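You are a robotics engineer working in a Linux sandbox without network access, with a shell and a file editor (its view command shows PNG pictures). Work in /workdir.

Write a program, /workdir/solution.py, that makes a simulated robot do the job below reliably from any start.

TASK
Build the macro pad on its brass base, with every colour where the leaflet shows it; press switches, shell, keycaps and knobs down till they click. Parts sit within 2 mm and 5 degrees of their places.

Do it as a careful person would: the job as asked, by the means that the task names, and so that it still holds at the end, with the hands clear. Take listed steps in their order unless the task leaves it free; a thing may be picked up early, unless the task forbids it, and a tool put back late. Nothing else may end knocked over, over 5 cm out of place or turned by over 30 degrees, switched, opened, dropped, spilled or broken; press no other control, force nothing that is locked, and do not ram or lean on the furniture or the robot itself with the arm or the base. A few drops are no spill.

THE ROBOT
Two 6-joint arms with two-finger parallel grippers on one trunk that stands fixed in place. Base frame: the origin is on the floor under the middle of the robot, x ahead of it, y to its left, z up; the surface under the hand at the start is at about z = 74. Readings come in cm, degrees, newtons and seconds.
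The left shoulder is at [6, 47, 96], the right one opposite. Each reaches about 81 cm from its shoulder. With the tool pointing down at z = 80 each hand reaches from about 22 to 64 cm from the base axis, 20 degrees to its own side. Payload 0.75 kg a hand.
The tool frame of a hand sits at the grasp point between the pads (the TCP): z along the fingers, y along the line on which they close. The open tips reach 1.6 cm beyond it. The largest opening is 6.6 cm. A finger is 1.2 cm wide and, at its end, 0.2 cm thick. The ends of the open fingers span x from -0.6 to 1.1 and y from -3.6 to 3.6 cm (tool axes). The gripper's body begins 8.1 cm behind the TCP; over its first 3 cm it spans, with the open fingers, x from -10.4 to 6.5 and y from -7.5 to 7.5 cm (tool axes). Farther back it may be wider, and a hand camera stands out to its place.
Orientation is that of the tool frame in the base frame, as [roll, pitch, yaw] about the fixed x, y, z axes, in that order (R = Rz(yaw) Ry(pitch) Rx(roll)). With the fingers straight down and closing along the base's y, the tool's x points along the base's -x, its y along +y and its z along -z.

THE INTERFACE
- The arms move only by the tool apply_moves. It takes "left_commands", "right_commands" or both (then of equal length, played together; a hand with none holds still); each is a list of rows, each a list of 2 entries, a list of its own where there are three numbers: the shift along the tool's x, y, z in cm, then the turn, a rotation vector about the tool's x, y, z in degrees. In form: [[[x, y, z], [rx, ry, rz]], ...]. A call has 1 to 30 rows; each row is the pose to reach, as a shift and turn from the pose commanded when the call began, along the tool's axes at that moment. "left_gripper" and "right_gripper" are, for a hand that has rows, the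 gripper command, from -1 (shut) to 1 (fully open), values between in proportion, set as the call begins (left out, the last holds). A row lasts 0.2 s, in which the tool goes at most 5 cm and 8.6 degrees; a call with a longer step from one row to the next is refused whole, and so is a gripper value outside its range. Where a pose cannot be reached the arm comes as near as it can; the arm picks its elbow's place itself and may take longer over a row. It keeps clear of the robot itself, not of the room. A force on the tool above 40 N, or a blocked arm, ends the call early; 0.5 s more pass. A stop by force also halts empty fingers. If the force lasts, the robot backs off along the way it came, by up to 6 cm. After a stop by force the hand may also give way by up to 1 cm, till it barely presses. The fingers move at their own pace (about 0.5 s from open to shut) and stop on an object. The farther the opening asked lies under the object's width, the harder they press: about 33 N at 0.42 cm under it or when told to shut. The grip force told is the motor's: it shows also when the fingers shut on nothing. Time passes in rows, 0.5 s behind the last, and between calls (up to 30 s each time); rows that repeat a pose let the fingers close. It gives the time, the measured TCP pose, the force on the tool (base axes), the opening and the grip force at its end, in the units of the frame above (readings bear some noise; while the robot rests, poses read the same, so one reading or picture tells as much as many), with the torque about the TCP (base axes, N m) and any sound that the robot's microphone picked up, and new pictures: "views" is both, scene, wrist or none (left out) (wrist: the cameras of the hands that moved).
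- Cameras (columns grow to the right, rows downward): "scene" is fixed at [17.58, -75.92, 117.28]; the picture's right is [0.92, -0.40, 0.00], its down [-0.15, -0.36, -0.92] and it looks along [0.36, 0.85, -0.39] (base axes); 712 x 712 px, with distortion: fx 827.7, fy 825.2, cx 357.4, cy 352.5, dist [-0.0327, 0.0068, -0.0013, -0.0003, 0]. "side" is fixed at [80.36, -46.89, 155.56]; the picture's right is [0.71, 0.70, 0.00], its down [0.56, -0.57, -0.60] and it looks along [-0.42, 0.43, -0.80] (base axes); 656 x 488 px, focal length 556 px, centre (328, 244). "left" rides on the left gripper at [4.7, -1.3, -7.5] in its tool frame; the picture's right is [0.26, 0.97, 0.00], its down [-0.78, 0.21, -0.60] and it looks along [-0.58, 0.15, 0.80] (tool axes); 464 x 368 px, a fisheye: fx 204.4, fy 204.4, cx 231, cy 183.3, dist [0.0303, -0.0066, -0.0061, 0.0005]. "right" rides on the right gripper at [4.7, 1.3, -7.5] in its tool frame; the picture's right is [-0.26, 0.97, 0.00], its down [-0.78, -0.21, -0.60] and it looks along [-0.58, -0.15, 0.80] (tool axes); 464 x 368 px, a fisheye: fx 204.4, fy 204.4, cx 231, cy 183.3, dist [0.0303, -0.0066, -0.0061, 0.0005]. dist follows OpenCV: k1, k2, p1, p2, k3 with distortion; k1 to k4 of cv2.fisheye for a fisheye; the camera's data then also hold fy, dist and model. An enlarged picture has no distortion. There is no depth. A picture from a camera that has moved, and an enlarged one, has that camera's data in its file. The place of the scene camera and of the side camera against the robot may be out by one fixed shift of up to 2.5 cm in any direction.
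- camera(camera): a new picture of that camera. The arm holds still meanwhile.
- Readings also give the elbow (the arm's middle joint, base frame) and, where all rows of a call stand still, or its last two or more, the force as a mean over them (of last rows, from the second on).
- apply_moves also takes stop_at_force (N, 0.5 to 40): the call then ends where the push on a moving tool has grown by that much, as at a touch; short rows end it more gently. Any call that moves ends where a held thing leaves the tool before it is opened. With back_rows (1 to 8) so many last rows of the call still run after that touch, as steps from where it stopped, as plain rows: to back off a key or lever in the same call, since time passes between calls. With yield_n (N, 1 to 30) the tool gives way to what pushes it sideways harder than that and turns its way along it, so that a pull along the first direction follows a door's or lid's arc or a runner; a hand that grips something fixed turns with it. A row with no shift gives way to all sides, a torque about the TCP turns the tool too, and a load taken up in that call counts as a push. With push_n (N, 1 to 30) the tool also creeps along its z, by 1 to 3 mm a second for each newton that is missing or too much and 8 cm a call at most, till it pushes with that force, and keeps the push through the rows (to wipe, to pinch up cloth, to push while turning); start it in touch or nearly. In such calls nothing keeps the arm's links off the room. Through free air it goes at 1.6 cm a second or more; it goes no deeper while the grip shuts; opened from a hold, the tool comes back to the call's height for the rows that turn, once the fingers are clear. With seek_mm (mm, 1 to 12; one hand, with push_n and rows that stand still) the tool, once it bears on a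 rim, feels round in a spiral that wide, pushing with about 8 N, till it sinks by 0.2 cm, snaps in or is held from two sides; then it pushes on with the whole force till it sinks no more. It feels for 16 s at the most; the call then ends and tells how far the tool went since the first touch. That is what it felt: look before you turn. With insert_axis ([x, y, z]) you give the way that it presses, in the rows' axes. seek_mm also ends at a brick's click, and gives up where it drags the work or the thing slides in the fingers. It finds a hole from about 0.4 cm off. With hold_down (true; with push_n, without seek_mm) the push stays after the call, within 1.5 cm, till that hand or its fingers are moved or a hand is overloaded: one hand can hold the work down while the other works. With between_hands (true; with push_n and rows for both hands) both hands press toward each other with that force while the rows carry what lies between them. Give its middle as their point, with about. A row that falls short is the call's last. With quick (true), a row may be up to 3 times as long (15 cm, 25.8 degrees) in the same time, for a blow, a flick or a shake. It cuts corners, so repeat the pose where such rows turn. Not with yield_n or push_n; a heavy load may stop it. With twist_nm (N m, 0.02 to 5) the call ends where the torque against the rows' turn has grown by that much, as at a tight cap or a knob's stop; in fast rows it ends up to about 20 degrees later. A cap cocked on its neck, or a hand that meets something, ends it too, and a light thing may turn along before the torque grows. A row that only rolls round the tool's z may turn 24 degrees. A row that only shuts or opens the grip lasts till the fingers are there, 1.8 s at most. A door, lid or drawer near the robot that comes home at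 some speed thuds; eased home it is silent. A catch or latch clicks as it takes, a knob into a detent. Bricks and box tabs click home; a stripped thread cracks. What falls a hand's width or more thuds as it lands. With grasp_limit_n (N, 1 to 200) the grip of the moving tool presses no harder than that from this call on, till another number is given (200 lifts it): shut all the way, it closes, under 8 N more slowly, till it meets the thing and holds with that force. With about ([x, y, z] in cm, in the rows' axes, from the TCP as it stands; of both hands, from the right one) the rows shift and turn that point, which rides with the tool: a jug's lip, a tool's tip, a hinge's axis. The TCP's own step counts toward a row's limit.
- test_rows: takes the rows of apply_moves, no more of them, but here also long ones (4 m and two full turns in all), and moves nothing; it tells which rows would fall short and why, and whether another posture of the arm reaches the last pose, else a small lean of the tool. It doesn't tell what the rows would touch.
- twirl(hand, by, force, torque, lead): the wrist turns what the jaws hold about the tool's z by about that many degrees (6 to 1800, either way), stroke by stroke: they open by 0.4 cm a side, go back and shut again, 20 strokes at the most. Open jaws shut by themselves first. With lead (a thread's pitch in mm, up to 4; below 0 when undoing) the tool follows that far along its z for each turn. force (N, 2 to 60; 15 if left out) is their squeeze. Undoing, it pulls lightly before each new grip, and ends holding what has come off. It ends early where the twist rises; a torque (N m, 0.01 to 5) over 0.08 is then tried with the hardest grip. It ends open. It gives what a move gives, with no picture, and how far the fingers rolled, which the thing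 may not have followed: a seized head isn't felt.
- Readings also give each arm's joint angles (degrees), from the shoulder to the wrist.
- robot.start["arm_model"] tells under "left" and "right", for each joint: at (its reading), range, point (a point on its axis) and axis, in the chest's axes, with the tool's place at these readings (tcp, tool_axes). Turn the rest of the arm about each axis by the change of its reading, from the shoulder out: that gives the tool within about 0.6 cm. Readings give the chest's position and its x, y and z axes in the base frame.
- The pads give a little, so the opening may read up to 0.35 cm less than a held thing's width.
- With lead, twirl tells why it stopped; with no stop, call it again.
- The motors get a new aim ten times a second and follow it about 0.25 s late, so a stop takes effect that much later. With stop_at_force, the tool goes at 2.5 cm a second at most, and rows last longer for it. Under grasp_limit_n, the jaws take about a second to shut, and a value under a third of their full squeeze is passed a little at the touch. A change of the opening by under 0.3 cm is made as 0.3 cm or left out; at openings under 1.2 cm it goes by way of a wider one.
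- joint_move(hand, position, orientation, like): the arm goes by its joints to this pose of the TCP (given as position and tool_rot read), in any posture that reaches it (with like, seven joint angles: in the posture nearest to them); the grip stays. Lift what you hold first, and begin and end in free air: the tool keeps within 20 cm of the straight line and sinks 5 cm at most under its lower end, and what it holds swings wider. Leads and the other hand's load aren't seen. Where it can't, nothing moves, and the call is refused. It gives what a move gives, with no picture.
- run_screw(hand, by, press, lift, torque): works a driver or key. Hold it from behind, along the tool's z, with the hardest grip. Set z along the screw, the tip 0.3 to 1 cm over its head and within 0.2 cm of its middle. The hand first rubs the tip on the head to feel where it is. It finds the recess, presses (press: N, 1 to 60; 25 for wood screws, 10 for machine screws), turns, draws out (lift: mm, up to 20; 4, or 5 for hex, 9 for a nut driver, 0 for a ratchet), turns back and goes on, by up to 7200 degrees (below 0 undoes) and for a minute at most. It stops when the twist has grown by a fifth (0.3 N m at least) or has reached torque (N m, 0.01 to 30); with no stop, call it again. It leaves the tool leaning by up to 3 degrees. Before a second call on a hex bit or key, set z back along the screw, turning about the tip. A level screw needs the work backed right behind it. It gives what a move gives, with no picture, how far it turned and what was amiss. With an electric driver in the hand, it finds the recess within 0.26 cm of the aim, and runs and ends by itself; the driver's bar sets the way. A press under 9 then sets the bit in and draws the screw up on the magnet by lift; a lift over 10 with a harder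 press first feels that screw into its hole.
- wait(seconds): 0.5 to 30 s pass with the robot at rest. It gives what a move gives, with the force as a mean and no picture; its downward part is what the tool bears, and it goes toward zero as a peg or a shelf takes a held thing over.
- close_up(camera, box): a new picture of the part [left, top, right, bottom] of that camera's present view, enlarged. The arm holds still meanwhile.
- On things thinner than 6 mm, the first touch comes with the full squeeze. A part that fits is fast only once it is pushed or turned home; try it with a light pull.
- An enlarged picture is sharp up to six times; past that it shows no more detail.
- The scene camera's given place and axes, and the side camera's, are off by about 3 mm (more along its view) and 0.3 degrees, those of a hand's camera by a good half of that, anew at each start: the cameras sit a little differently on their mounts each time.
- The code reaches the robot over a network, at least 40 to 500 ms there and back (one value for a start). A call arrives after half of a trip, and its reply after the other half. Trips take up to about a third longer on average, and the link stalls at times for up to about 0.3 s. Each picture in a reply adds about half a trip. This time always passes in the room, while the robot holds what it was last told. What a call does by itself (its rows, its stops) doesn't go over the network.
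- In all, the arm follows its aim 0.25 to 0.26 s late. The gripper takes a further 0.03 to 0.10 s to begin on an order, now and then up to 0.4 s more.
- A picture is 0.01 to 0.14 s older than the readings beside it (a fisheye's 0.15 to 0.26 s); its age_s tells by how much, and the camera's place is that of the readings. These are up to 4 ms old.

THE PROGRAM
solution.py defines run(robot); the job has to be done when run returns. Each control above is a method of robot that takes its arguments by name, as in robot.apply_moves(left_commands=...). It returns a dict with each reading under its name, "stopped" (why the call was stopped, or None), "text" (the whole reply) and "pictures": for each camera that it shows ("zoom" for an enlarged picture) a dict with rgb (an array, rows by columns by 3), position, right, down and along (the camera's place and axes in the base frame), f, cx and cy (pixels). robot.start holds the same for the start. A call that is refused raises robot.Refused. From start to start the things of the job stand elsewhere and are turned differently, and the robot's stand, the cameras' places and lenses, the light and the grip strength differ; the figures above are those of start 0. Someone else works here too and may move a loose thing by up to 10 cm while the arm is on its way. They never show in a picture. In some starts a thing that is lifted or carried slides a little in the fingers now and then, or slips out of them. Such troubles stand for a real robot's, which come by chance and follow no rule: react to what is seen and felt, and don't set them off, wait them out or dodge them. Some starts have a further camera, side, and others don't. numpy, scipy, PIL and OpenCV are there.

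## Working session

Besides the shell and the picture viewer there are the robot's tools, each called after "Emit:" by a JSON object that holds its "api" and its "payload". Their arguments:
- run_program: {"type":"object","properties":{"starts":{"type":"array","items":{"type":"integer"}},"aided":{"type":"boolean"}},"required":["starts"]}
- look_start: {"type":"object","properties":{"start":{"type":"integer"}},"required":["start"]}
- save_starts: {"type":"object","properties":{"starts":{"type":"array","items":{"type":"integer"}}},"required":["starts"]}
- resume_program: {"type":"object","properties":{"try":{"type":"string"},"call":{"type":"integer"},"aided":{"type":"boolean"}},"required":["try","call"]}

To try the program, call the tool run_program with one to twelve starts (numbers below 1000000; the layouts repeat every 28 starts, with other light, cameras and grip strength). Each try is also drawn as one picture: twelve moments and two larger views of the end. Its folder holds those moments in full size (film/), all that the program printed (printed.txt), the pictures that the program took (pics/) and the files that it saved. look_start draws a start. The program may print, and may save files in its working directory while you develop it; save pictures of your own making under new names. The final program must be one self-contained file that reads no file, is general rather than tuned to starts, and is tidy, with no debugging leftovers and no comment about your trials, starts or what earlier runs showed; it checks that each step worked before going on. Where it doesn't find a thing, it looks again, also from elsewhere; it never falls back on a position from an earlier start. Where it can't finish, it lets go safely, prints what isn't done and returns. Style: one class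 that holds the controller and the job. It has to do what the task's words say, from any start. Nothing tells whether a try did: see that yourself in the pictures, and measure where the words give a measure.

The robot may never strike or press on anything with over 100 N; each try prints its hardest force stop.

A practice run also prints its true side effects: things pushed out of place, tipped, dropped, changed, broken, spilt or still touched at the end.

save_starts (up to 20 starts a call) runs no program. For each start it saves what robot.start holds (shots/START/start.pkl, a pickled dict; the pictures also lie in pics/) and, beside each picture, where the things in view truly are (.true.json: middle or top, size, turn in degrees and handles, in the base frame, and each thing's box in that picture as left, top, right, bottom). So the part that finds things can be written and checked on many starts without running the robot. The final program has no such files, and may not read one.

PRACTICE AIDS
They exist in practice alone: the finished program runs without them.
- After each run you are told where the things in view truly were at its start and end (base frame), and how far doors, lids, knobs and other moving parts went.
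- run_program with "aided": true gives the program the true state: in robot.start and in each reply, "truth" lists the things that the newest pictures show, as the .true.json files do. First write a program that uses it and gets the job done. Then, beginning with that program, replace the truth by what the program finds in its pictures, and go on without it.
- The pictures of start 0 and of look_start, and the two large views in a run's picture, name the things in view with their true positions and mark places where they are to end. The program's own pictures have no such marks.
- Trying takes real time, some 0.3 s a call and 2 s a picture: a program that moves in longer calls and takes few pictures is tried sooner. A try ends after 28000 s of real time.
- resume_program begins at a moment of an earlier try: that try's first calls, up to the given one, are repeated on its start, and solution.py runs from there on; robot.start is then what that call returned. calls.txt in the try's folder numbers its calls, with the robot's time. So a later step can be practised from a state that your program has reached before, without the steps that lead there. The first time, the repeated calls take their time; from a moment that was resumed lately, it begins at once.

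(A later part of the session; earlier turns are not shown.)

```bash
cd /workdir && cat src/00_head.py src/10_geometry.py src/20_parts.py
```

```text
"""Builds the macro pad on its brass base."""
from types import SimpleNamespace

import cv2
import numpy as np
from scipy.spatial import ConvexHull
from scipy.spatial.transform import Rotation

PIXEL_CENTRE = 0.5

# ---------------------------------------------------------------- frames

def frame(p=(0, 0, 0), turn=(0, 0, 0)):
    """Rigid transform from a place (cm) and a rotation vector (degrees)."""
    T = np.eye(4)
    T[:3, :3] = Rotation.from_rotvec(turn, degrees=True).as_matrix()
    T[:3, 3] = p
    return T


def inv(T):
    out = np.eye(4)
    out[:3, :3] = T[:3, :3].T
    out[:3, 3] = -T[:3, :3].T @ T[:3, 3]
    return out


def apply(T, points):
    return np.asarray(points, float) @ T[:3, :3].T + T[:3, 3]


def turn_of(T):
    return Rotation.from_matrix(T[:3, :3]).as_rotvec(degrees=True)


def yaw_of(T):
    return np.degrees(np.arctan2(T[1, 0], T[0, 0]))


def tilt_of(T):
    return np.degrees(np.arccos(np.clip(T[2, 2], -1, 1)))


def wrap(angle):
    return (angle + 180) % 360 - 180


def shifted(T, by):
    return frame(by) @ T


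def levelled(T, z):
    return frame((*T[:2, 3], z), (0, 0, yaw_of(T)))


def apart(a, b):
    """Distance between two places, seen from above."""
    return np.hypot(a[0] - b[0], a[1] - b[1])


def unit(v):
    return v / (np.linalg.norm(v, axis=-1, keepdims=True) + 1e-12)


# ---------------------------------------------------------------- shapes
# A shape is a set of convex solids, which hide what lies behind them, and of
# points along its edges. An edge point is a row of: place, direction, the
# normals of the two faces that meet there, 1 for a crease or 0 for an edge
# that shows in outline only, and the length of edge that the point stands for.

def shape(*pieces):
    return SimpleNamespace(edges=np.vstack([np.zeros((0, 14))] + [p.edges for p in pieces]),
                           solids=[s for p in pieces for s in p.solids])


def edge_points(a, b, n1, n2, crease, step):
    length = np.linalg.norm(b - a)
    if length < 1e-4:
        return np.zeros((0, 14))
    n = max(1, int(np.ceil(length / step - 0.013)))
    places = a + np.outer((np.arange(n) + 0.5) / n, b - a)
    return np.hstack([places, np.tile(np.r_[(b - a) / length, n1, n2, crease, length / n], (n, 1))])


def solid(points):
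    points = np.asarray(points, float)
    planes = np.unique(np.round(ConvexHull(points).equations, 4), axis=0)
    middle = (points.min(0) + points.max(0)) / 2
    hull = SimpleNamespace(planes=planes, middle=middle, radius=np.linalg.norm(points - middle, axis=1).max())
    return SimpleNamespace(edges=np.zeros((0, 14)), solids=[hull])


def block(xs, ys, zs):
    return solid([(x, y, z) for x in xs for y in ys for z in zs])


def outline(z, hx, hy, r, at=(0, 0)):
    """Corners of a rounded rectangle; with r = hx = hy it is a circle."""
    angles = np.radians(np.linspace(0, 90, 7))
    quarters = [np.c_[sx * (hx - r) + r * np.cos(angles + k * np.pi / 2),
                      sy * (hy - r) + r * np.sin(angles + k * np.pi / 2)]
                for k, (sx, sy) in enumerate([(1, 1), (-1, 1), (-1, -1), (1, -1)])]
    flat = np.vstack(quarters) + at
    return np.c_[flat, np.full(len(flat), z)]


def body(rings, creases, sharp=0, step=0.1, hides=True):
    """Convex body through anticlockwise rings of corners, from the lowest ring to the highest."""
    rings = np.array(rings, float)
    rings = rings[:, np.linalg.norm(np.roll(rings, -1, 1) - rings, axis=2).max(0) > 1e-4]
    ahead = np.roll(rings, -1, 1)
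    sides = unit(np.cross(ahead[1:] - rings[:-1], rings[1:] - ahead[:-1]))
    cap = np.tile([0, 0, 1.0], (1, rings.shape[1], 1))
    faces = np.concatenate([-cap, sides, cap])
    rows = []
    for k, crease in enumerate(creases):
        for i in range(rings.shape[1]):
            rows.append(edge_points(rings[k, i], ahead[k, i], faces[k, i], faces[k + 1, i], crease, step))
            if k:
                rows.append(edge_points(rings[k - 1, i], rings[k, i], faces[k, i - 1], faces[k, i], sharp, step))
    return SimpleNamespace(edges=np.vstack(rows), solids=solid(rings.reshape(-1, 3)).solids if hides else [])


def loft(levels, at=(0, 0), step=0.1, hides=True):
    """Convex body through level outlines, each (z, half x, half y, corner radius, crease)."""
    return body([outline(*level[:4], at) for level in levels], [level[4] for level in levels], 0, step, hides)


def slab(z0, z1, hx, hy, r, at=(0, 0), step=0.1, foot=1, hides=True):
    return loft([(z0, hx, hy, r, foot), (z1, hx, hy, r, 1)], at, step, hides)


def drawn(corners, step=0.1):
    """Closed line on a face that looks up: the rim of a hole or a printed mark."""
    corners, up = np.asarray(corners, float), np.array([0, 0, 1.0])
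    rows = [edge_points(a, b, up, up, 1, step) for a, b in zip(corners, np.roll(corners, -1, 0))]
    return SimpleNamespace(edges=np.vstack(rows), solids=[])


def moved(form, T):
    edges = form.edges.copy()
    edges[:, :3] = apply(T, edges[:, :3])
    for k in (3, 6, 9):
        edges[:, k:k + 3] = edges[:, k:k + 3] @ T[:3, :3].T
    return SimpleNamespace(edges=edges, solids=[
        SimpleNamespace(planes=s.planes @ inv(T), middle=apply(T, s.middle), radius=s.radius) for s in form.solids])


def grown(form, by):
    """The solids of a shape, each made larger all round."""
    return SimpleNamespace(edges=form.edges, solids=[
        SimpleNamespace(planes=s.planes - (0, 0, 0, by), middle=s.middle, radius=s.radius + 2 * by) for s in form.solids])


def hidden(form, eye, points):
    """Which points the solids of a shape hide from an eye, all in the shape's frame."""
    out = np.zeros(len(points), bool)
    rays = points - eye
    length = np.linalg.norm(rays, axis=1)
    rays = rays / length[:, None]
    for s in form.solids:
        reach = s.middle - eye
        near = np.flatnonzero(~out & (reach @ reach - (rays @ reach) ** 2 < s.radius ** 2))
        if len(near):
            slope = rays[near] @ s.planes[:, :3].T
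            cross = -(s.planes[:, :3] @ eye + s.planes[:, 3] + 0.006) / np.where(np.abs(slope) < 1e-9, 1e-9, slope)
            enter = np.where(slope < 0, cross, 0).max(1)
            leave = np.minimum(np.where(slope >= 0, cross, np.inf).min(1), length[near])
            out[near[enter < leave]] = True
    return out


def clearance(form, points):
    """About how far the nearest of the points lies outside the solids of a shape."""
    return min((points @ s.planes[:, :3].T + s.planes[:, 3]).max(1).min() for s in form.solids)


def doubt_of(shift, turn):
    """Covariance of a pose that may be off by about these amounts (cm, degrees) along and about its own axes."""
    return np.diag(np.r_[np.broadcast_to(shift, 3), np.broadcast_to(turn, 3)] ** 2.0)


def lever(T):
    """How a small shift and turn of a frame that stands at T show in the frame around it."""
    out = np.zeros((6, 6))
    out[:3, :3] = out[3:, 3:] = T[:3, :3]
    out[:3, 3:] = np.radians(np.cross(np.eye(3), T[:3, 3])) @ T[:3, :3]
    return out


def change_of(T):
    return np.r_[T[:3, 3], turn_of(T)]


# ---------------------------------------------------------------- the hand and the parts

def finger_shape(opening):
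    """Both fingers in the tool frame: two wedges, and blocks for their knuckles."""
    pieces = []
    for side in (1, -1):
        rings = []
        for z, x0, x1, y0, y1 in ((-3.48, -1.92, 1.84, 0.5, 2.41), (1.52, -0.11, 0.88, 0.007, 0.195)):
            ya, yb = sorted([side * (opening / 2 + y0), side * (opening / 2 + y1)])
            rings.append([(x0, ya, z), (x1, ya, z), (x1, yb, z), (x0, yb, z)])
        pieces.append(body(rings, [0, 1], sharp=1))
        knuckle = ((0.6, -3.2), (2.0, -3.2), (3.2, -4.9), (3.3, -6.3), (2.3, -7.3), (0.6, -7.3))
        pieces.append(solid([(x, side * (opening / 2 + y), z) for x, z in knuckle for y in (0.48, 2.7)]))
        pieces.append(block((-3.2, 2.0), (side * (opening / 2 + 0.48), side * (opening / 2 + 2.7)), (-8, -3.4)))
    return shape(*pieces, block((-10.4, 2.0), (-7.5, 7.5), (-11, -7.9)))



# A part's own frame has z up from its underside. On the pad, x runs from the keys to the knobs.
PITCH = 1.905
SLOTS = [-6.4 + PITCH * k for k in range(5)]
SHAFTS = [3.9, 6.7]
PINS = [(-8.0, -1.2), (8.0, -1.2)]
FINE = 0.05


def ring(z, r, at=(0, 0), step=0.1):
    return drawn(outline(z, r, r, r, at), step)


def post(levels, at=(0, 0), step=0.1):
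    """Round body through levels of (z, radius, crease)."""
    return loft([(z, r, r, r, crease) for z, r, crease in levels], at, step)


def fourfold(z, corners):
    """Printed mark made of a quarter's corners, repeated round the middle."""
    turns = [(1, 0), (0, 1), (-1, 0), (0, -1)]
    return drawn([(c * x - s * y, s * x + c * y, z) for c, s in turns for x, y in corners], FINE)


def base_shape():
    posts = [(x, y) for x in (-8, 8) for y in (-1.2, 1.2)] + [(0, -1.4), (0, 1.4)]
    return shape(loft([(0.16, 9.1, 2.6, 0.45, 1), (1.04, 9.1, 2.6, 0.45, 0), (1.09, 9.05, 2.55, 0.4, 1)]),
                 *[post([(1.09, 0.41, 1), (1.5, 0.41, 1)], at) for at in posts],
                 *[post([(1.5, 0.19, 0), (1.97, 0.19, 0), (2.3, 0.04, 0)], at) for at in PINS])


def board_shape():
    return shape(slab(0, 0.16, 8.6, 2.1, 0.3, foot=0),
                 *[ring(0.16, r, at) for at in PINS for r in (0.22, 0.373)],
                 *[ring(0.16, 0.22, (x, 0)) for x in SLOTS],
                 *[slab(0.16, 0.76, 0.58, 0.58, 0.02, (x, 0)) for x in SHAFTS],
                 *[post([(0.76, 0.305, 0), (2.17, 0.305, 0), (2.35, 0.2, 1)], (x, 0)) for x in SHAFTS])


def plate_shape():
    return shape(slab(0.35, 0.5, 8.6, 2.1, 0.3, foot=0), block((-8.5, 8.5), (-2, 2), (0.02, 0.35)),
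                 *[ring(0.5, 0.22, at) for at in PINS],
                 *[drawn(outline(0.5, 0.71, 0.71, 0.01, (x, 0))) for x in SLOTS + SHAFTS])


def shell_shape():
    return shape(slab(0, 1.6, 9.1, 2.6, 0.45), drawn(outline(1.6, 4.81, 1.02, 0.02, (SLOTS[2], 0))),
                 *[ring(1.6, 0.44, (x, 0)) for x in SHAFTS])


def switch_shape():
    return shape(loft([(0, 0.6, 0.6, 0.05, 1), (0.15, 0.69, 0.69, 0.05, 0), (0.5, 0.69, 0.69, 0.05, 0)], step=FINE),
                 slab(0.5, 0.607, 0.78, 0.78, 0.02, step=FINE),
                 loft([(0.607, 0.695, 0.695, 0.09, 1), (1.12, 0.641, 0.641, 0.09, 1), (1.18, 0.58, 0.58, 0.06, 0)],
                      step=FINE),
                 slab(1.18, 1.52, 0.2, 0.062, 0.01, step=FINE, foot=0),
                 slab(1.18, 1.52, 0.062, 0.2, 0.01, step=FINE, foot=0),
                 drawn(outline(1.18, 0.34, 0.34, 0.01), FINE))


def keycap_shape(colour):
    top = 1.175
    mark = {"red": ring(top, 0.35, step=FINE),
            "yellow": fourfold(top, [(0.46, 0), (0.11, 0.11)]),
            "green": fourfold(top, [(0.41, -0.1), (0.41, 0.1), (0.1, 0.1)]),
            "blue": fourfold(top, [(0.41, 0)]),
            "grey": fourfold(top, [(0.295, 0.295)])}[colour]
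    return shape(loft([(0, 0.904, 0.904, 0.08, 1), (0.522, 0.884, 0.884, 0.09, 0), (1.1, 0.755, 0.755, 0.21, 0),
                       (top, 0.653, 0.653, 0.17, 0)], step=FINE), mark)


def knob_shape():
    return post([(0, 0.942, 1), (1.4, 0.942, 1), (1.49, 0.851, 1)], step=FINE)


def tray_shape(hx, hy, rails):
    """A floor with a rim round it and rails on it, each rail given by its spans in x and y."""
    rims = [((s * hx, s * (hx - 0.3)), (-hy, hy)) for s in (1, -1)] + [((-hx, hx), (s * hy, s * (hy - 0.3))) for s in (1, -1)]
    return shape(slab(0, 1.4, hx, hy, 0.6, step=0.3, hides=False), block((-hx, hx), (-hy, hy), (0, 0.4)),
                 *[block(*rim, (0, 1.4)) for rim in rims], *[block(*rail, (0, 1.2)) for rail in rails])


# Each colour as the logarithms of red and blue over green, and of its brightness over the table's.
TONES = {"teal": (-0.83, 0.01, -0.3), "orange": (0.53, -0.59, 0), "purple": (0.37, 0.68, -0.2), "pink": (0.43, 0.21, 0),
         "white": (0, 0, 0.05), "red": (0.68, 0, 0), "yellow": (0.09, -0.79, 0.1), "green": (-0.53, -0.35, -0.2),
         "blue": (-0.24, 0.46, 0), "grey": (0, 0.03, -0.2), "gold": (0.13, -0.42, -0.1), "silver": (0, 0, -0.1),
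         "brass": (0.24, -0.77, -0.15), "cream": (0.03, -0.03, 0.15), "black": (0, 0, -0.9)}

# half: half its length and width; corner: their radius; face: height of the outline that shows from above;
# rest: how high above the table it usually lies; period: the turn after which it looks the same;
# good: the least score that a fit of its shape must have; tips: height of the fingertips that hold it;
# squeeze: their force; seat: its height on the base; entry: how far above that it starts to mate;
# free: how near to its seat it must slide unforced; button: where a fingertip presses it till it clicks.
KINDS = {name: dict(zip("half corner face rest period good tips squeeze seat entry free button".split(), row))
         for name, *row in [
    ("base", (9.1, 2.6), 0.45, 1.0, 0.0, 360, 0.5, 0.5, 200, 0.0, 0.0, 0.0, None),
    ("case tray", (11.75, 12.75), 0.6, 1.2, 0.0, 180, 0.55, 0.75, 200, 0.0, 0.0, 0.0, None),
    ("key tray", (11.75, 8.75), 0.6, 1.2, 0.0, 180, 0.55, 0.75, 200, 0.0, 0.0, 0.0, None),
    ("board", (8.6, 2.1), 0.3, 0.2, 1.2, 360, 0.55, -0.3, 200, 1.5, 0.9, 0.25, None),
    ("plate", (8.6, 2.1), 0.3, 0.5, 1.2, 360, 0.6, 0.05, 200, 1.66, 0.85, 0.2, None),
    ("switch", (0.78, 0.78), 0.1, 0.7, 1.2, 90, 0.3, 0.38, 15, 1.66, 0.8, 0.3, (0, 0, 1.52)),
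    ("shell", (9.1, 2.6), 0.45, 1.5, 1.2, 360, 0.6, 0.65, 200, 1.1, 2.8, 0.45, (0, -1.8, 1.6)),
    ("keycap", (0.9, 0.9), 0.1, 0.5, 0.4, 90, 0.5, 0.22, 20, 2.76, 0.7, 0.25, (0, 0, 1.17)),
    ("knob", (0.95, 0.95), 0.95, 1.0, 0.4, 0, 0.42, 0.55, 200, 2.88, 1.0, 0.3, (0, 0, 1.5))]}


def things_of_the_job():
    """The base, the two trays, and then the parts in the leaflet's order, each at its place along the base."""
    switches = zip(("teal", "orange", "purple", "pink", "white"), SLOTS)
    keycaps = zip(("red", "yellow", "green", "blue", "grey"), SLOTS)
    rows = [("brass", "base", base_shape(), 0),
            ("black", "case tray", tray_shape(11.75, 12.75, [((x - 0.3, x + 0.3), (-11.8, 11.8)) for x in (-5, 5)]), 0),
            ("black", "key tray", tray_shape(11.75, 8.75, [((-9.9, 9.9), (4.4, 5.6))]), 0),
            ("green", "board", board_shape(), 0), ("silver", "plate", plate_shape(), 0),
            *[(colour, "switch", switch_shape(), x) for colour, x in switches], ("cream", "shell", shell_shape(), 0),
            *[(colour, "keycap", keycap_shape(colour), x) for colour, x in keycaps],
            *[(colour, "knob", knob_shape(), x) for colour, x in zip(("gold", "silver"), SHAFTS)]]
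    return [SimpleNamespace(name=f"{colour} {kind}", colour=colour, kind=kind, form=form, pose=None, known=False,
                            small=KINDS[kind]["half"][0] < 2, top=form.edges[:, 2].max(), home=None, clicked=False,
                            place=frame((x, 0, KINDS[kind]["seat"])), **KINDS[kind])
            for colour, kind, form, x in rows]
```

```bash
cd /workdir && cat src/30_vision.py src/35_arm.py src/50_run.py; cat dev/hook.py tmp/full.py
```

```text
# ---------------------------------------------------------------- pictures

def view_of(picture):
    """A picture with its camera's place and the colour slopes that edges are sought in."""
    T = np.eye(4)
    T[:3, :3] = Rotation.from_matrix(np.array([picture[k] for k in ("right", "down", "along")]).T).as_matrix()
    T[:3, 3] = picture["position"]
    rgb = np.ascontiguousarray(picture["rgb"], np.uint8)
    return SimpleNamespace(rgb=rgb, T=T, f=np.array([picture["f"], picture.get("fy", picture["f"])], float),
                           c=np.array([picture["cx"], picture["cy"]], float) - PIXEL_CENTRE,
                           model=picture.get("model"), dist=picture.get("dist"), slopes=None)


def halved(view):
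    rows, columns = (n // 2 for n in view.rgb.shape[:2])
    rgb = cv2.resize(view.rgb[:2 * rows, :2 * columns], (columns, rows), interpolation=cv2.INTER_AREA)
    return SimpleNamespace(**{**vars(view), "rgb": rgb, "f": view.f / 2, "c": (view.c - 0.5) / 2, "slopes": None})


def project(view, points):
    """Pixels of points given in the camera's own frame."""
    x, y, z = np.moveaxis(points, -1, 0)
    if view.model == "fisheye":
        rho = np.hypot(x, y) + 1e-9
        theta = np.arctan2(rho, z)
        scale = np.minimum(theta, 1.4)
        scale = theta * (1 + sum(k * scale ** (2 * i + 2) for i, k in enumerate(view.dist))) / rho
        x, y = x * scale, y * scale
    else:
        z = np.maximum(z, 1e-3)
        x, y = x / z, y / z
        if view.model == "radial":
            k1, k2, p1, p2, k3 = view.dist
            r = np.minimum(x * x + y * y, 1.0)
            s = 1 + k1 * r + k2 * r ** 2 + k3 * r ** 3
            x, y = x * s + 2 * p1 * x * y + p2 * (r + 2 * x * x), y * s + p1 * (r + 2 * y * y) + 2 * p2 * x * y
    return np.stack([x, y], -1) * view.f + view.c


def in_picture(view, pixels, margin=4):
    rows, columns = view.rgb.shape[:2]
    inside = (pixels > margin).all(-1) & (pixels < np.array([columns, rows]) - 1 - margin).all(-1)
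    if view.model == "fisheye":
        inside &= np.linalg.norm(pixels - view.c, axis=-1) < columns * 0.475
    return inside


def sample(image, pixels):
    pixels = pixels.astype(np.float32)
    return cv2.remap(image, pixels[..., 0], pixels[..., 1], cv2.INTER_LINEAR, borderMode=cv2.BORDER_REPLICATE)


def slopes_of(view):
    if view.slopes is None:
        light = cv2.GaussianBlur(view.rgb.astype(np.float32), (0, 0), 0.9)
        level = np.sqrt(light + 6)
        grey = level.mean(2, keepdims=True)
        level = grey + 1.6 * (level - grey)
        view.slopes = [cv2.Sobel(level, cv2.CV_32F, *d, ksize=3) / 8 for d in ((1, 0), (0, 1))]
    return view.slopes


def seen_edges(view, form, pose, others, gap=4.0):
    """Edge points of a shape that a view should show, about `gap` pixels apart.

    Gives their rows in form.edges, pixels, picture normals, how they move along
    these normals as the shape shifts and turns (cm, degrees), and their weights.
    """
    to_camera = inv(view.T) @ pose
    eye = inv(to_camera)[:3, 3]
    e = form.edges
    look = unit(eye - e[:, :3])
    a, b = (look * e[:, 6:9]).sum(1), (look * e[:, 9:12]).sum(1)
    rows = np.flatnonzero((a * b < 0) | ((e[:, 12] > 0) & (np.minimum(a, b) > 0.05)))
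    rows = rows[in_picture(view, project(view, apply(to_camera, e[rows, :3])))]
    places = e[rows, :3]
    pixels = project(view, apply(to_camera, places))
    shift = np.stack([project(view, apply(to_camera, places + 0.01 * d)) - pixels for d in np.eye(3)], -1) / 0.01
    along = np.einsum("nij,nj->ni", shift, e[rows, 3:6])
    length = np.linalg.norm(along, axis=1) * e[rows, 13]
    keep = np.diff(np.floor(np.cumsum(np.r_[0, length]) / gap)) > 0
    keep[keep] = ~hidden(form, eye, places[keep])
    for other, other_pose in others:
        T = inv(other_pose) @ pose
        keep[keep] = ~hidden(other, apply(T, eye), apply(T, places[keep]))
    normal = unit(along[keep])[:, ::-1] * [1, -1]
    move = np.einsum("ni,nij->nj", normal, shift[keep])
    move = np.hstack([move, np.radians(np.cross(places[keep], move))])
    return SimpleNamespace(rows=rows[keep], pixels=pixels[keep], normal=normal, move=move,
                           weight=np.clip(length[keep] / gap, 1, 2))


def edge_peaks(view, points, reach, most=6):
    """The likeliest picture edges across each point: their offsets in pixels and strengths (0 to 1)."""
    offsets = np.arange(-reach - 1, reach + 2)
    along = points.normal[:, ::-1] * [-1, 1]
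    line = points.pixels[:, None] + offsets[None, :, None] * points.normal[:, None]
    gx, gy = (sum(sample(g, line + k * along[:, None]) for k in (-1.5, 0, 1.5)) / 3 for g in slopes_of(view))
    nx, ny = points.normal[:, 0, None, None], points.normal[:, 1, None, None]
    across = np.sqrt(((gx * nx + gy * ny) ** 2).mean(2))
    askew = ((gx * ny - gy * nx) ** 2).mean(2)[:, 1:-1]
    left, mid, right = across[:, :-2], across[:, 1:-1], across[:, 2:]
    strength = (0.75 * mid ** 2 / (mid ** 2 + 0.13 ** 2) + 0.25 * mid / (mid + 0.6)) \
        * np.exp(-askew / (mid ** 2 + 1e-6) / 0.25) * ((mid > left) & (mid >= right))
    strength *= in_picture(view, line[:, 1:-1], 1)
    place = offsets[1:-1] + np.clip(0.5 * (right - left) / (2 * mid - left - right + 1e-9), -0.5, 0.5)
    best = np.argsort(-strength, 1)[:, :most]
    return np.take_along_axis(place, best, 1), np.take_along_axis(strength, best, 1)


def best_shift(move, weight, place, strength, root, rng):
    """Small change of pose that lays most edge points on picture edges, by narrowing random search.

    The change is root @ u, with u expected to be about normal.
    """
    gain = move @ root
    spread = np.sqrt((gain ** 2).sum(1))
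    reach = int(np.abs(place).max()) + 2
    grid = np.arange(-reach, reach + 0.25, 0.5, dtype=np.float32)
    gaps = (grid[None, None] - place[:, :, None].astype(np.float32)) ** 2
    first = np.arange(len(move)) * len(grid)
    pool = np.zeros((1, gain.shape[1]))
    blur = max(1.0, float(np.median(spread)) * 0.35)
    size = 1.2
    for level in range(9):
        table = (strength[:, :, None].astype(np.float32) * np.exp(gaps / (-2 * blur ** 2))).max(1)
        table[:, [0, -1]] = 0
        table = (table - table.mean(1, keepdims=True) * 0.5) * weight[:, None]
        count = 1500 if level == 0 else 500
        noise = rng.normal(size=(count, gain.shape[1]))
        if level:
            stiff = np.eye(gain.shape[1]) / size ** 2 + gain.T @ gain / (len(gain) * blur ** 2) * 3
            noise = noise @ np.linalg.cholesky(np.linalg.inv(stiff)).T
        tries = np.vstack([pool, pool[rng.integers(len(pool), size=count)] + noise * (1 if level else size)])
        cell = np.clip(((tries @ gain.T + reach) * 2 + 0.5).astype(np.int32), 0, len(grid) - 1)
        score = table.ravel()[cell + first].sum(1) / weight.sum() - 0.004 * (tries ** 2).sum(1)
        pool = tries[np.argsort(-score)[:max(4, 40 - 6 * level)]]
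        blur, size = max(1.0, blur * 0.7), size * 0.85
    return root @ pool[0]


def fit(views, form, pose, doubt, others=(), seed=0):
    """Pose of a shape that best lays its edges on those in the views.

    `doubt` is the covariance of the first guess, as a shift and turn in the shape's
    own frame. Gives the pose, its covariance, the share of the edge points that
    found an edge (`score`), and how many more did than would by chance (`evidence`).
    """
    rng, guess = np.random.default_rng(seed), pose
    root = np.linalg.cholesky(doubt)
    belief = np.linalg.inv(doubt)
    for narrow in (1.0, 0.3, 0.1, 0.0, 0.0):
        seen = [(v, seen_edges(v, form, pose, others)) for v in views]
        seen = [(v, s) for v, s in seen if len(s.rows)]
        if sum(len(s.rows) for _, s in seen) < 12:
            return SimpleNamespace(pose=guess, doubt=doubt, score=0.0, evidence=0.0)
        spreads = [narrow * np.median(np.linalg.norm(s.move @ root, axis=1)) for _, s in seen]
        if 0 < narrow < 1 and max(spreads) < 1.5:
            continue
        for k, (view, points) in enumerate(seen):
            while spreads[k] > 20 and len(points.rows) > 30:
                view, spreads[k] = halved(view), spreads[k] / 2
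                points = seen_edges(view, form, pose, others)
            seen[k] = view, points
        seen = [(v, s) for v, s in seen if len(s.rows)]
        move = np.vstack([s.move for _, s in seen])
        weight = np.concatenate([s.weight for _, s in seen])
        back = inv(pose) @ guess
        mean = np.r_[back[:3, 3], turn_of(back)]
        reach = int(np.clip(3 * max(spreads) + 4, 4, 64))
        peaks = [edge_peaks(v, s, reach, 9 if reach > 20 else 4) for v, s in seen]
        place, strength = (np.vstack(p) for p in zip(*peaks))
        change = np.zeros(6)
        if narrow:
            few = slice(None, None, 1 + len(move) // 300)
            change = best_shift(move[few], weight[few], place[few], strength[few], root * narrow, rng)
        for blur in (1.5, 1.2, 1.0, 0.8, 0.8, 0.8):
            miss = place - (move @ change)[:, None]
            like = strength * np.exp(-0.5 * (miss / blur) ** 2)
            share = like / (like.sum(1, keepdims=True) + 0.15)
            pull = share.sum(1) * weight * min(1.0, 60 / weight.sum()) / 0.7 ** 2
            aim = (share * place).sum(1) / (share.sum(1) + 1e-9)
            info = belief + (move.T * pull) @ move
            change = np.linalg.solve(info, belief @ mean + move.T @ (pull * aim))
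        pose = pose @ frame(change[:3], change[3:])
    found = (strength * np.exp(-0.5 * ((place - (move @ change)[:, None]) / 1.2) ** 2)).max(1)
    return SimpleNamespace(pose=pose, doubt=np.linalg.inv(info), score=found @ weight / weight.sum(),
                           evidence=(found - 0.25) @ weight)


def tone_of(rgb):
    light = np.log(rgb.astype(np.float32) + 12)
    return np.stack([light[..., 0] - light[..., 1], light[..., 2] - light[..., 1], light.max(-1)], -1)


def likeness(tone, colour):
    """How nearly tones, measured against the table's, match a colour (0 to 1)."""
    want = np.array(TONES[colour])
    hue = ((tone[..., :2] - want[:2]) ** 2).sum(-1) / (0.13 + 0.25 * np.hypot(*want[:2])) ** 2
    return np.exp(-0.5 * (hue + ((tone[..., 2] - want[2]) / 0.45) ** 2))


def shown(view, points, others):
    """Pixels of points in the room, and which of them the view shows."""
    pixels = project(view, apply(inv(view.T), points))
    seen = in_picture(view, pixels, 2)
    for form, pose in others:
        seen[seen] = ~hidden(form, apply(inv(pose), view.T[:3, 3]), apply(inv(pose), points[seen]))
    return pixels, seen


def level_grid(middle, reach, cell):
    steps = np.arange(-int(reach / cell), int(reach / cell) + 1) * cell
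    return np.stack(np.meshgrid(steps, steps, [0]), -1)[:, :, 0] + middle


def table_tone(view, middle, others):
    """Tone of the bare table round a point: most of what lies there is grey, and the table is the lighter part."""
    pixels, seen = shown(view, level_grid(middle, 22, 0.5), others)
    tone = tone_of(sample(view.rgb, pixels)[seen])
    return np.r_[np.median(tone[:, :2], 0), np.percentile(tone[:, 2], 75)]


def sightings(view, thing, middle, white, others, most=4):
    """Scores and level poses of the likeliest places of a thing round a point of the table, by outline and colour."""
    size = np.hypot(*thing.half)
    cell = np.clip(size / 35, 0.13, 0.35)
    grid = level_grid(middle + (0, 0, thing.rest + thing.face), 18 + size, cell)
    pixels, seen = shown(view, grid, others)
    plan = sample(cv2.GaussianBlur(view.rgb.astype(np.float32), (0, 0), 0.3 + 2 * cell), pixels)
    seen = cv2.erode(seen.astype(np.float32), np.ones((5, 5)))
    gx, gy = (cv2.Sobel(np.sqrt(plan + 6), cv2.CV_32F, *d, ksize=3) / 8 for d in ((1, 0), (0, 1)))
    power = (gx ** 2 + gy ** 2).mean(2) + 0.25 ** 2
    layers = [seen * layer for layer in ((gx ** 2 - gy ** 2).mean(2) / power, (2 * gx * gy).mean(2) / power,
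                                         likeness(tone_of(plan) - white, thing.colour))]
    rim = drawn(outline(0, *thing.half, thing.corner), cell / 2).edges
    reach = int(size / cell) + 3
    best, yaws = np.zeros(seen.shape), np.zeros(seen.shape)
    for yaw in np.arange(0, min(max(thing.period, 1), 180), np.degrees(2 * cell / size)):
        turn = frame(turn=(0, 0, yaw))
        cells = np.round(apply(turn, rim[:, :3])[:, :2] / cell).astype(np.int32) + reach
        twice = 2 * (np.arctan2(rim[:, 4], rim[:, 3]) + np.radians(yaw + 90))
        masks = np.zeros((3, 2 * reach + 1, 2 * reach + 1), np.float32)
        np.add.at(masks[0], (cells[:, 1], cells[:, 0]), np.cos(twice) / len(rim))
        np.add.at(masks[1], (cells[:, 1], cells[:, 0]), np.sin(twice) / len(rim))
        cv2.fillConvexPoly(masks[2], cv2.convexHull(cells), 1)
        masks[2] /= masks[2].sum()
        across, aslant, colour = (cv2.filter2D(layer.astype(np.float32), -1, mask, borderType=cv2.BORDER_CONSTANT)
                                  for layer, mask in zip(layers, masks))
        score = cv2.GaussianBlur(across + aslant, (0, 0), 0.7) * colour
        yaws[score > best] = yaw
        best = np.maximum(best, score)
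    found = []
    while len(found) < most and best.max() > max([0.1] + [score / 2.5 for score, _ in found]):
        k = np.unravel_index(best.argmax(), best.shape)
        found.append((best[k], frame(grid[k] - (0, 0, thing.face), (0, 0, yaws[k]))))
        best[np.linalg.norm(grid - grid[k], axis=2) < 1.5 * min(thing.half)] = 0
    return found


def colour_seen(views, thing, pose, white, others, colours):
    """Which of some colours a thing has, judged where it doesn't glare."""
    pixels = []
    for view in views:
        mask = np.zeros(view.rgb.shape[:2], np.uint8)
        rim = seen_edges(view, thing.form, pose, others).pixels
        if len(rim) > 2:
            cv2.fillConvexPoly(mask, cv2.convexHull(rim.astype(np.int32)), 1)
            pixels.append(view.rgb[cv2.erode(mask, np.ones((7, 7))) > 0])
    pixels = np.vstack(pixels)
    weight = np.where(pixels.max(1) < 235, 1, 0.05)
    hue = (weight @ tone_of(pixels) / (weight.sum() + 1e-9) - white)[:2]
    return min(colours, key=lambda colour: np.linalg.norm(hue - 0.8 * np.array(TONES[colour][:2])))
# ---------------------------------------------------------------- arms

JOINTS = [0, 1, 3, 4, 5, 6]
DOWN = frame(turn=(180, 0, 0))


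def tool_of(reading, hand):
    T = frame(reading[hand + "_position"])
    T[:3, :3] = Rotation.from_euler("xyz", reading[hand + "_tool_rot"], degrees=True).as_matrix()
    return T


def upright(p, yaw):
    """Tool pointing down at p, with its x axis (the camera's side) at that yaw."""
    return frame(p, (0, 0, yaw)) @ DOWN


def chain_of(start, hand):
    model = start["arm_model"][hand]
    chest = np.array(start["chest position"])
    tool = frame(chest + model["tcp"])
    tool[:3, :3] = Rotation.from_matrix(np.array(model["tool_axes"]).T).as_matrix()
    at, limits, points, axes = (np.array(model[key], float)[JOINTS] for key in ("at", "range", "point", "axis"))
    axes = unit(axes)
    return SimpleNamespace(at=at, limits=limits, points=points + chest, axes=axes, tool=tool,
                           skews=np.cross(np.eye(3), axes[:, None]))


def forward(chain, joints):
    """Tool pose, and how it shifts (cm) and turns (degrees) for a degree of each joint."""
    T, axes, points = np.eye(4), [], []
    for axis, point, skew, angle in zip(chain.axes, chain.points, chain.skews, np.radians(joints - chain.at)):
        axes.append(T[:3, :3] @ axis)
        points.append(apply(T, point))
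        link = np.eye(4)
        link[:3, :3] += np.sin(angle) * skew + (1 - np.cos(angle)) * skew @ skew
        link[:3, 3] = point - link[:3, :3] @ point
        T = T @ link
    T = T @ chain.tool
    return T, np.hstack([np.radians(np.cross(axes, T[:3, 3] - points)), axes]).T


def gap(T, goal):
    """Shift and turn from one pose to another, in the base's axes."""
    return np.r_[goal[:3, 3] - T[:3, 3], turn_of(goal @ inv(T))]


def backward(chain, goal, joints):
    """Joint angles near the given ones that reach a pose, or None."""
    for _ in range(25):
        T, rates = forward(chain, joints)
        miss = gap(T, goal)
        if np.abs(miss).max() < 1e-4:
            return joints
        step = np.linalg.solve(rates.T @ rates + 1e-7 * np.eye(6), rates.T @ miss)
        joints = joints + step * min(1.0, 20 / np.abs(step).max())
    return None


def between(T, goal, share):
    way = gap(T, goal) * share
    out = frame(turn=way[3:]) @ T
    out[:3, 3] = T[:3, 3] + way[:3]
    return out


def steps_for(T, goal, length, angle):
    way = gap(T, goal)
    return int(np.ceil(max(np.linalg.norm(way[:3]) / length, np.linalg.norm(way[3:]) / angle, 0.5)))


def run(robot):
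    PadBuilder(robot).run()


import pickle, time, traceback
np.set_printoptions(precision=2,suppress=True,linewidth=220)
LOG=open('log.txt','w',buffering=1)
def say(*a): print(*a,file=LOG)
def draw(v,items,others=(),k=1):
    im=cv2.resize(v.rgb[...,::-1],None,fx=k,fy=k,interpolation=cv2.INTER_CUBIC)
    for i,(form,pose) in enumerate(items):
        s=seen_edges(v,form,pose,list(others)+[it for j,it in enumerate(items) if j!=i],4.0)
        for p in s.pixels: cv2.circle(im,tuple(np.round(((p+.5)*k-.5)*16).astype(int)),14,[(0,0,255),(255,0,255),(255,255,0)][i%3],-1,cv2.LINE_AA,4)
    return im
def p6(T): return np.r_[T[:3,3],turn_of(T@frame(turn=(0,0,-yaw_of(T))))[:2],yaw_of(T)]
class Dev(PadBuilder):
    def __init__(s,robot):
        s.n=0; s.truth={}; s.shots=0; s.t=0; s.log=[]; s.pics=0; s.depth=0; s.ctx=[]
        super().__init__(robot); s.note(robot.start)
    def note(s,r):
        held=[h.held.name for h in s.hands if h.held]
        for t in r.get('truth') or []:
            o=s.truth.get(t['name']); s.truth[t['name']]=t
            if o and 'size' in t and np.linalg.norm(np.subtract(o['centre'],t['centre']))>.45 and not any(all(w in t['name'].split() for w in n.split()) for n in held):
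                say('   MOVED',s.n,t['name'],o['centre'],o['yaw'],'->',t['centre'],t['yaw'],'tilt',t['tilt'],t['foot_top_z'])
        s.t=r.get('t',s.t)
    def call(s,control,**k):
        s.n+=1; r=super().call(control,**k); s.note(r)
        if 'left_position' in r:
            for h in s.hands: h.force=np.array(r[h.name+'_ft_force'])
            s.log.append((s.n,control,[(x.joints,x.force,x.tool,x.command) for x in s.hands]))
        for line in r['text'].split('\n'):
            if line.startswith('heard'): say('   SOUND',s.n,line[:200])
        if r.get('stopped'): say('   STOPPED',s.n,r['stopped'])
        return r
    def trd(s,name):
        for k,t in s.truth.items():
            if all(w in k.split() for w in name.split()): return t
    def true(s,name):
        t=s.trd(name); return frame((*t['centre'][:2],t['foot_top_z'][0]),(0,0,t['yaw'])) if t else None
    def err(s,thing):
        t=s.trd(thing.name)
        if not t: return ''
        return f"err {(p6(thing.pose)-p6(s.true(thing.name)))[[0,1,2,5]]} tilt {tilt_of(thing.pose):.1f}/{t['tilt']}"
    def picture(s,hand,box=None):
        v=super().picture(hand,box); s.pics+=1; v.index=s.pics; return v
    def match(s,hand,thing,views,guesses,doubt,others,*a):
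        pose=guesses[0]; t=time.process_time(); f=super().match(hand,thing,views,guesses,doubt,others,*a); s.shots+=1; t=time.process_time()-t
        if views:
            ims=[cv2.resize(draw(v,[(thing.form,f.pose)],others),(464,464)) for v in views]; cv2.imwrite(f'v{s.shots:03d}_m.jpg',np.hstack(ims),[cv2.IMWRITE_JPEG_QUALITY,85])
            pickle.dump(dict(views=[{k:x for k,x in vars(v).items() if k not in('rgb','slopes')} for v in views],form=thing.form if thing.kind=='base' else None,pose=pose,doubt=doubt,others=[p for _,p in others],opening=hand.opening,held=hand.held and hand.held.name,white=hand.white,found=f,name=thing.name,ctx=s.ctx[-1],true=s.trd(thing.name)),open(f'f{s.shots:03d}.pkl','wb'))
        say('  '*s.depth+f'[{s.n}] v{s.shots} {s.ctx[-1]} {thing.name}',p6(f.pose),'d',gap(pose,f.pose),f'{f.score:.2f} e{f.evidence:.0f} {t:.1f}s','' if f.ok else 'NO'); return f
    def lower(s,hand,goal,*a,**k):
        n=s.n; z=super().lower(hand,goal,*a,**k); say('  '*s.depth+f'[{s.n}] lower {s.n-n} {a}',gap(goal,s.where(hand)),hand.force,hand.opening); return z
    def bear(s,hand,force):
        z=hand.tool[2,3]; super().bear(hand,force); say('  '*s.depth+f'[{s.n}] bear {force} dz {hand.tool[2,3]-z:.2f}',hand.force,hand.opening)
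    def keep(s,tag):
        d={k:v for k,v in vars(s).items() if k not in('robot','log')}
        for x in s.hands: x.eye.slopes=None
        pickle.dump(d,open(f'state_{s.n}.pkl','wb')); say(f'== {tag}: call {s.n} t {s.t:.0f}')
def traced(name,loud):
    inner=getattr(PadBuilder,name)
    def f(s,*a,**k):
        thing=next((x for x in a if hasattr(x,'kind')),None)
        if name in('assemble','put_back'): s.keep(name+' '+thing.name)
        if loud: say('  '*s.depth+f'[{s.n}] > {name}',*[x.name for x in a if hasattr(x,'name')],*[x for x in a if isinstance(x,np.ndarray) and x.ndim==1],*[f'hold {p6(x.grip@frame(TIP)@inv(DOWN))} cost {x.cost:.2f}' for x in a if hasattr(x,'cost')])
        s.depth+=loud; s.ctx.append(name)
        try: r=inner(s,*a,**k)
        except Trouble as e:
            if not getattr(e,'told',0): e.told=1; say('  '*s.depth+f'[{s.n}] TROUBLE in {name}: {e}')
            raise
        finally: s.depth-=loud; s.ctx.pop()
        if name in('confirm','measure') and r: say('  '*s.depth+'   ',s.err(thing),'hand',a[0].error)
        if name=='seize': say('  '*s.depth+'    grip',a[0].opening,a[0].force)
        if name=='sits':
            A,B=s.true('base'),s.true(thing.name)
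            say('  '*s.depth+'    SITS',r,*([p6(inv(A@thing.place)@B)[[0,1,2,5]],s.trd(thing.name)['tilt']] if A is not None and B is not None else []))
        return r
    setattr(Dev,name,f)
for n in 'assemble put_back look_out seize drag haul insert tap recover let_go stir put_down lies_ready ready_pad'.split():
    if hasattr(PadBuilder,n): traced(n,1)
for n in 'confirm measure measure_grip sits pick search'.split(): traced(n,0)
def resumed(robot,path):
    b=Dev.__new__(Dev); vars(b).update(pickle.load(open('/workdir/runs/'+path+'.pkl','rb'))); b.robot=robot; b.log=[]; b.pics=0; b.mating=None; b.read(robot.start)
    for t,new in zip(b.things,things_of_the_job()):
        for k,v in vars(new).items():
            if not hasattr(t,k) or (t is not b.pad and (k in KINDS[t.kind] or k in('form','place'))): setattr(t,k,v)
    return b
def guarded(b,f):
    try: f()
    except Exception: say(traceback.format_exc()); print(traceback.format_exc()[-300:])
    finally: say('END',b.n,'t',b.t,'pics',b.pics,'cpu',time.process_time()); pickle.dump(b.log,open('joints.pkl','wb'))
def run(robot):
    b=Dev(robot); guarded(b,b.run)
```

```bash
cd /workdir && diff src_035/40_builder.py src/40_builder.py | head -220; diff src_035/20_parts.py src/20_parts.py
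```

```text
37,38c37,38
< def better(fit_a, fit_b):
<     return fit_a.ok and fit_a.score > fit_b.score + 0.02 and fit_a.evidence > 1.04 * fit_b.evidence
---
> def better(fit_a, fit_b, factor):
>     return fit_a.ok and fit_a.score > fit_b.score + 0.02 and (fit_a.evidence > factor * fit_b.evidence or not fit_b.ok)
46,48c46,50
< def covers(thing, p):
<     """Whether a place lies within a thing's outline, seen from above."""
<     return thing.pose is not None and (np.abs(apply(inv(thing.pose), (p[0], p[1], TABLE))[:2]) < thing.half).all()
---
> def covers(thing, places, margin=0.0):
>     """Whether places lie within a margin of a thing's outline, seen from above."""
>     if thing.pose is None:
>         return np.False_
>     return (np.abs(apply(inv(levelled(thing.pose, 0)), places)[..., :2]) < np.add(thing.half, margin)).all(-1)
79c81
<                                held=None, grip=None, hold=None, source=None)
---
>                                adrift=True, held=None, grip=None, hold=None, source=None)
156c158
<                 hand.command = hand.tool
---
>                 hand.command, hand.adrift = hand.tool, True
181a184,192
>     def lowest(self, hand, tool):
>         """The least height at which the tool may pass a place. A part is carried low, so that it can't fall far."""
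>         if not hand.held:
>             return TRAVEL
>         points = apply(tool @ hand.grip, hand.held.form.edges[::7, :3])
>         tops = [apply(thing.pose, (0, 0, thing.top))[2] for thing in (self.pad, *self.trays, *self.lying())
>                 if covers(thing, points, 2.5).any()]
>         return max(tops + [TABLE + 1.2]) + 1.2 + tool[2, 3] - points[:, 2].min()
> 
187,194c198,209
<         n, path = int(np.ceil(np.max(np.abs(end - hand.joints) / (2.5, 2.5, 4, 5, 5, 5)))) + 1, []
<         for share in (1 - np.cos(np.pi * np.arange(1, n + 1) / n)) / 2:
<             joints = hand.joints + share * (end - hand.joints)
<             T = forward(hand.chain, joints)[0]
<             T[2, 3] = max(T[2, 3], (1 - share) * hand.tool[2, 3] + share * (goal[2, 3] - hand.error[2]))
<             raised = backward(hand.chain, T, joints)
<             path.append(joints if raised is None else raised)
<         self.follow(hand, path, **options)
---
>         n = int(np.ceil(np.max(np.abs(end - hand.joints) / (2.5, 2.5, 4, 5, 5, 5)))) + 1
>         shares = (1 - np.cos(np.pi * np.arange(n + 1) / n)) / 2
>         path = [hand.joints + share * (end - hand.joints) for share in shares]
>         poses = np.array([forward(hand.chain, joints)[0] for joints in path])
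>         places = poses[:, :3, 3]
>         if hand.held:
>             least = [places[0, 2], *(self.lowest(hand, T) - hand.error[2] for T in poses[1:-1]), places[-1, 2]]
>             places[1:-1, 2] = (least - 0.5 * np.linalg.norm(places[1:-1, None, :2] - places[:, :2], axis=2)).max(1)
>         else:
>             places[:, 2] = np.maximum(places[:, 2], np.interp(shares, (0, 1), places[[0, -1], 2]))
>         exact = [backward(hand.chain, T, joints) for T, joints in zip(poses, path)]
>         self.follow(hand, [rough if joints is None else joints for joints, rough in zip(exact, path)][1:], **options)
202a218,223
>     def lift(self, hand):
>         """Rises clear of everything round the tool."""
>         short = self.lowest(hand, self.where(hand)) - self.where(hand)[2, 3]
>         if short > 0.4:
>             self.rise(hand, short, 1.5)
> 
205,208c226,229
<         if self.where(hand)[2, 3] < TRAVEL - 0.5:
<             self.rise(hand, TRAVEL - self.where(hand)[2, 3], 1.5)
<         self.swing(hand, shifted(goal, (0, 0, max(TRAVEL - goal[2, 3], 0))), **options)
<         if goal[2, 3] < TRAVEL:
---
>         self.lift(hand)
>         extra = max(self.lowest(hand, goal) - goal[2, 3], 0)
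>         self.swing(hand, shifted(goal, (0, 0, extra)), **options)
>         if extra > 0.6:
215c236
<         goal = forward(hand.chain, joints)[0]
---
>         goal = forward(hand.chain, joints + LAG)[0]
219c240
<         hand.command = goal
---
>         hand.command, hand.adrift = goal, False
247c268
<         hand.rest += 0.3 * (shake == 1) * (np.clip(self.slack(hand), -0.3, 0.3) - hand.rest)
---
>         hand.rest += 0.3 * (shake == 1) * np.clip(self.slack(hand) - hand.rest, -0.35, 0.35)
371c392,393
<         noise = doubt_of(0.25, 1) if thing in self.trays else doubt_of(0.02, 0.15)
---
>         glimpse = hand.held is not None and not hand.held.small
>         noise = doubt_of(0.25, 1) if thing in self.trays else doubt_of(0.08, 0.6) if glimpse else doubt_of(0.02, 0.15)
404c426
<             if better(wide, found):
---
>             if better(wide, found, 1.04):
414c436
<             if better(wide, found):
---
>             if better(wide, found, 1.15):
692c714
<         self.rise(hand, 3)
---
>         self.lift(hand)
707c729
<         self.travel(hand, goal(part.entry + 3) if part.small else goal(part.entry + 1.5) @ frame((0, 4.5 * hand.side, 0)))
---
>         self.travel(hand, goal(part.entry + 2.3) if part.small else goal(3.7) @ frame((0, 4.5 * hand.side, 0)))
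711,712c733,736
<             self.line(hand, goal(part.entry + 2.2), 0.6)
<         self.lower(hand, goal(), part.entry + 0.9, 0.15)
---
>             self.line(hand, goal(4.5), 0.6)
>         if not part.small:
>             self.align(hand, goal(), 3.0, 0.1, 0.5)
>         self.lower(hand, goal(), part.entry + 0.9, 0.12)
716,718c740,745
<         free = part.free + np.clip(self.overreach(hand), 0, 0.15)
<         for _ in range(3):
<             if self.lower(hand, goal(), 0.15 * (part.kind == "switch"), 0.2, 0.5) < free:
---
>         for stirred in (False, True):
>             if stirred:
>                 self.stir(hand)
>                 self.measure_grip(hand)
>             height = self.lower(hand, goal(), 0.15 * (part.kind == "switch"), 0.2, 0.5)
>             if height < part.free + np.clip(self.overreach(hand), 0, 0.15):
720d746
<             self.stir(hand)
753c779
<         return part.known and self.in_place(part) and (whole or part.small)
---
>         return part.known and self.in_place(part, part.pose) and (whole or part.small)
755,756c781,782
<     def in_place(self, part):
<         off = inv(self.pad.pose @ part.place) @ part.pose
---
>     def in_place(self, part, pose):
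>         off = inv(self.pad.pose @ part.place) @ pose
781a808,811
>             if part.button and not part.clicked:
>                 self.measure_grip(hand)
>                 if not self.in_place(part, self.where(hand) @ hand.grip):
>                     raise Trouble(f"the {part.name} doesn't go down")
825,826c855,856
<             if self.where(hand)[2, 3] < TRAVEL + 3:
<                 self.rise(hand, TRAVEL + 4 - self.where(hand)[2, 3])
---
>             self.lift(hand)
>             if hand.adrift:
117c117
<     ("plate", (8.6, 2.1), 0.3, 0.5, 1.2, 360, 0.6, 0.05, 200, 1.66, 2.2, 0.2, None),
---
>     ("plate", (8.6, 2.1), 0.3, 0.5, 1.2, 360, 0.6, 0.05, 200, 1.66, 0.85, 0.2, None),
119,121c119,121
<     ("shell", (9.1, 2.6), 0.45, 1.5, 1.2, 360, 0.6, 0.65, 200, 1.1, 2.8, 0.6, (0, -1.8, 1.6)),
<     ("keycap", (0.9, 0.9), 0.1, 0.5, 0.4, 90, 0.5, 0.22, 20, 2.76, 0.7, 0.4, (0, 0, 1.17)),
<     ("knob", (0.95, 0.95), 0.95, 1.0, 0.4, 0, 0.42, 0.55, 200, 2.88, 1.0, 0.65, (0, 0, 1.5))]}
---
>     ("shell", (9.1, 2.6), 0.45, 1.5, 1.2, 360, 0.6, 0.65, 200, 1.1, 2.8, 0.45, (0, -1.8, 1.6)),
>     ("keycap", (0.9, 0.9), 0.1, 0.5, 0.4, 90, 0.5, 0.22, 20, 2.76, 0.7, 0.25, (0, 0, 1.17)),
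>     ("knob", (0.95, 0.95), 0.95, 1.0, 0.4, 0, 0.42, 0.55, 200, 2.88, 1.0, 0.3, (0, 0, 1.5))]}
```

```bash
cd /workdir && cat tmp/r4.py dev/rf.py; python3 -W ignore tmp/r4.py keycap 035 | tail -30; ls runs | tail -20; df -h . | tail -1
```

```text
# r4.py kind RUN.. : estimated minus true pose of the held part in the pad's frame (first and second look)
exec(open('/workdir/dev/rf.py').read())
def tr(t,top): return frame((*t['centre'][:2],t['foot_top_z'][1]-top),(0,0,t['yaw']))
kind=sys.argv[1]; R=[]
for run in sys.argv[2:]:
  for run in sorted(glob.glob(f'/workdir/runs/{run}*')):
    F=sorted(glob.glob(run+'/f???.pkl')); L=[pickle.load(open(f,'rb')) for f in F]; rows=[]
    for i,d in enumerate(L[:-2]):
        if d['ctx']=='measure_grip' and L[i+1]['ctx']=='measure' and L[i+1]['name']=='brass base' and L[i-1]['name']=='brass base' and d['found'].ok and L[i+1]['found'].ok and kind in d['name']:
            pad=L[i+1]; tp=tr(d['true'],THINGS[d['name']].top); tb=frame((*pad['true']['centre'][:2],74),(0,0,pad['true']['yaw']))
            A=inv(pad['found'].pose)@d['found'].pose; B=inv(tb)@tp
            e=np.r_[A[:3,3]-B[:3,3],wrap(yaw_of(A)-yaw_of(B))]; R.append(e)
            if os.environ.get('V'): print(run[-3:],F[i][-7:-4],d['name'],e,f"{d['found'].score:.2f} {pad['found'].score:.2f} e{pad['found'].evidence:.0f}",np.sqrt(pad['found'].doubt.diagonal()))
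print(kind,len(R),'median',np.median(R,0),'sd',np.std(R,0))
exec(open('/workdir/dev/v.py').read())
import re
_P={}
def picfiles(run):
    if run not in _P:
        fs=[f for f in sorted(glob.glob(run+'/pics/*.png'),key=lambda f:int(os.path.basename(f).split('_')[0])) if not os.path.basename(f).startswith('000')]
        m=re.findall(r'END .* pics (\d+)',open(run+'/log.txt').read())
        _P[run]=fs[-int(m[0]):] if m else fs
    return _P[run]
def TH(): return {t.name:t for t in things_of_the_job()}
THINGS=TH()
def shot(run,n):
    run=run if '/' in run else glob.glob(f'/workdir/runs/{run}*')[0]
    d=SimpleNamespace(**pickle.load(open(f'{run}/f{n:03d}.pkl','rb')))
    d.views=[SimpleNamespace(**v,rgb=np.ascontiguousarray(cv2.imread(picfiles(run)[v['index']-1])[...,::-1]),slopes=None) for v in d.views]
    d.thing=THINGS[d.name]; d.form=d.form or d.thing.form
    forms=[finger_shape(max(d.opening-.1,0))]
    if d.held and d.ctx!='measure_grip': forms.append(THINGS[d.held].form)
    d.others=list(zip(forms,d.others)); d.n=n
    return d
def shots(run,pred):
    run=run if '/' in run else glob.glob(f'/workdir/runs/{run}*')[0]
    for f in sorted(glob.glob(run+'/f???.pkl')):
        d=pickle.load(open(f,'rb'))
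        if pred(d): yield shot(run,int(f[-7:-4]))
def p6(T): return np.r_[T[:3,3],turn_of(T@frame(turn=(0,0,-yaw_of(T))))[:2],yaw_of(T)]
keycap 51 median [ 0.06 -0.04 -0.01  0.16] sd [0.06 0.06 0.05 0.63]
034_start182
034_start186
034_start187
034_start191
034_start192
034_start194
034_start195
035_start197
035_start199
035_start200
035_start202
035_start204
035_start205
035_start207
035_start209
035_start214
035_start220
035_start221
035_start222
036_start222
/dev/vda        252G   14G   68G  17% /
```

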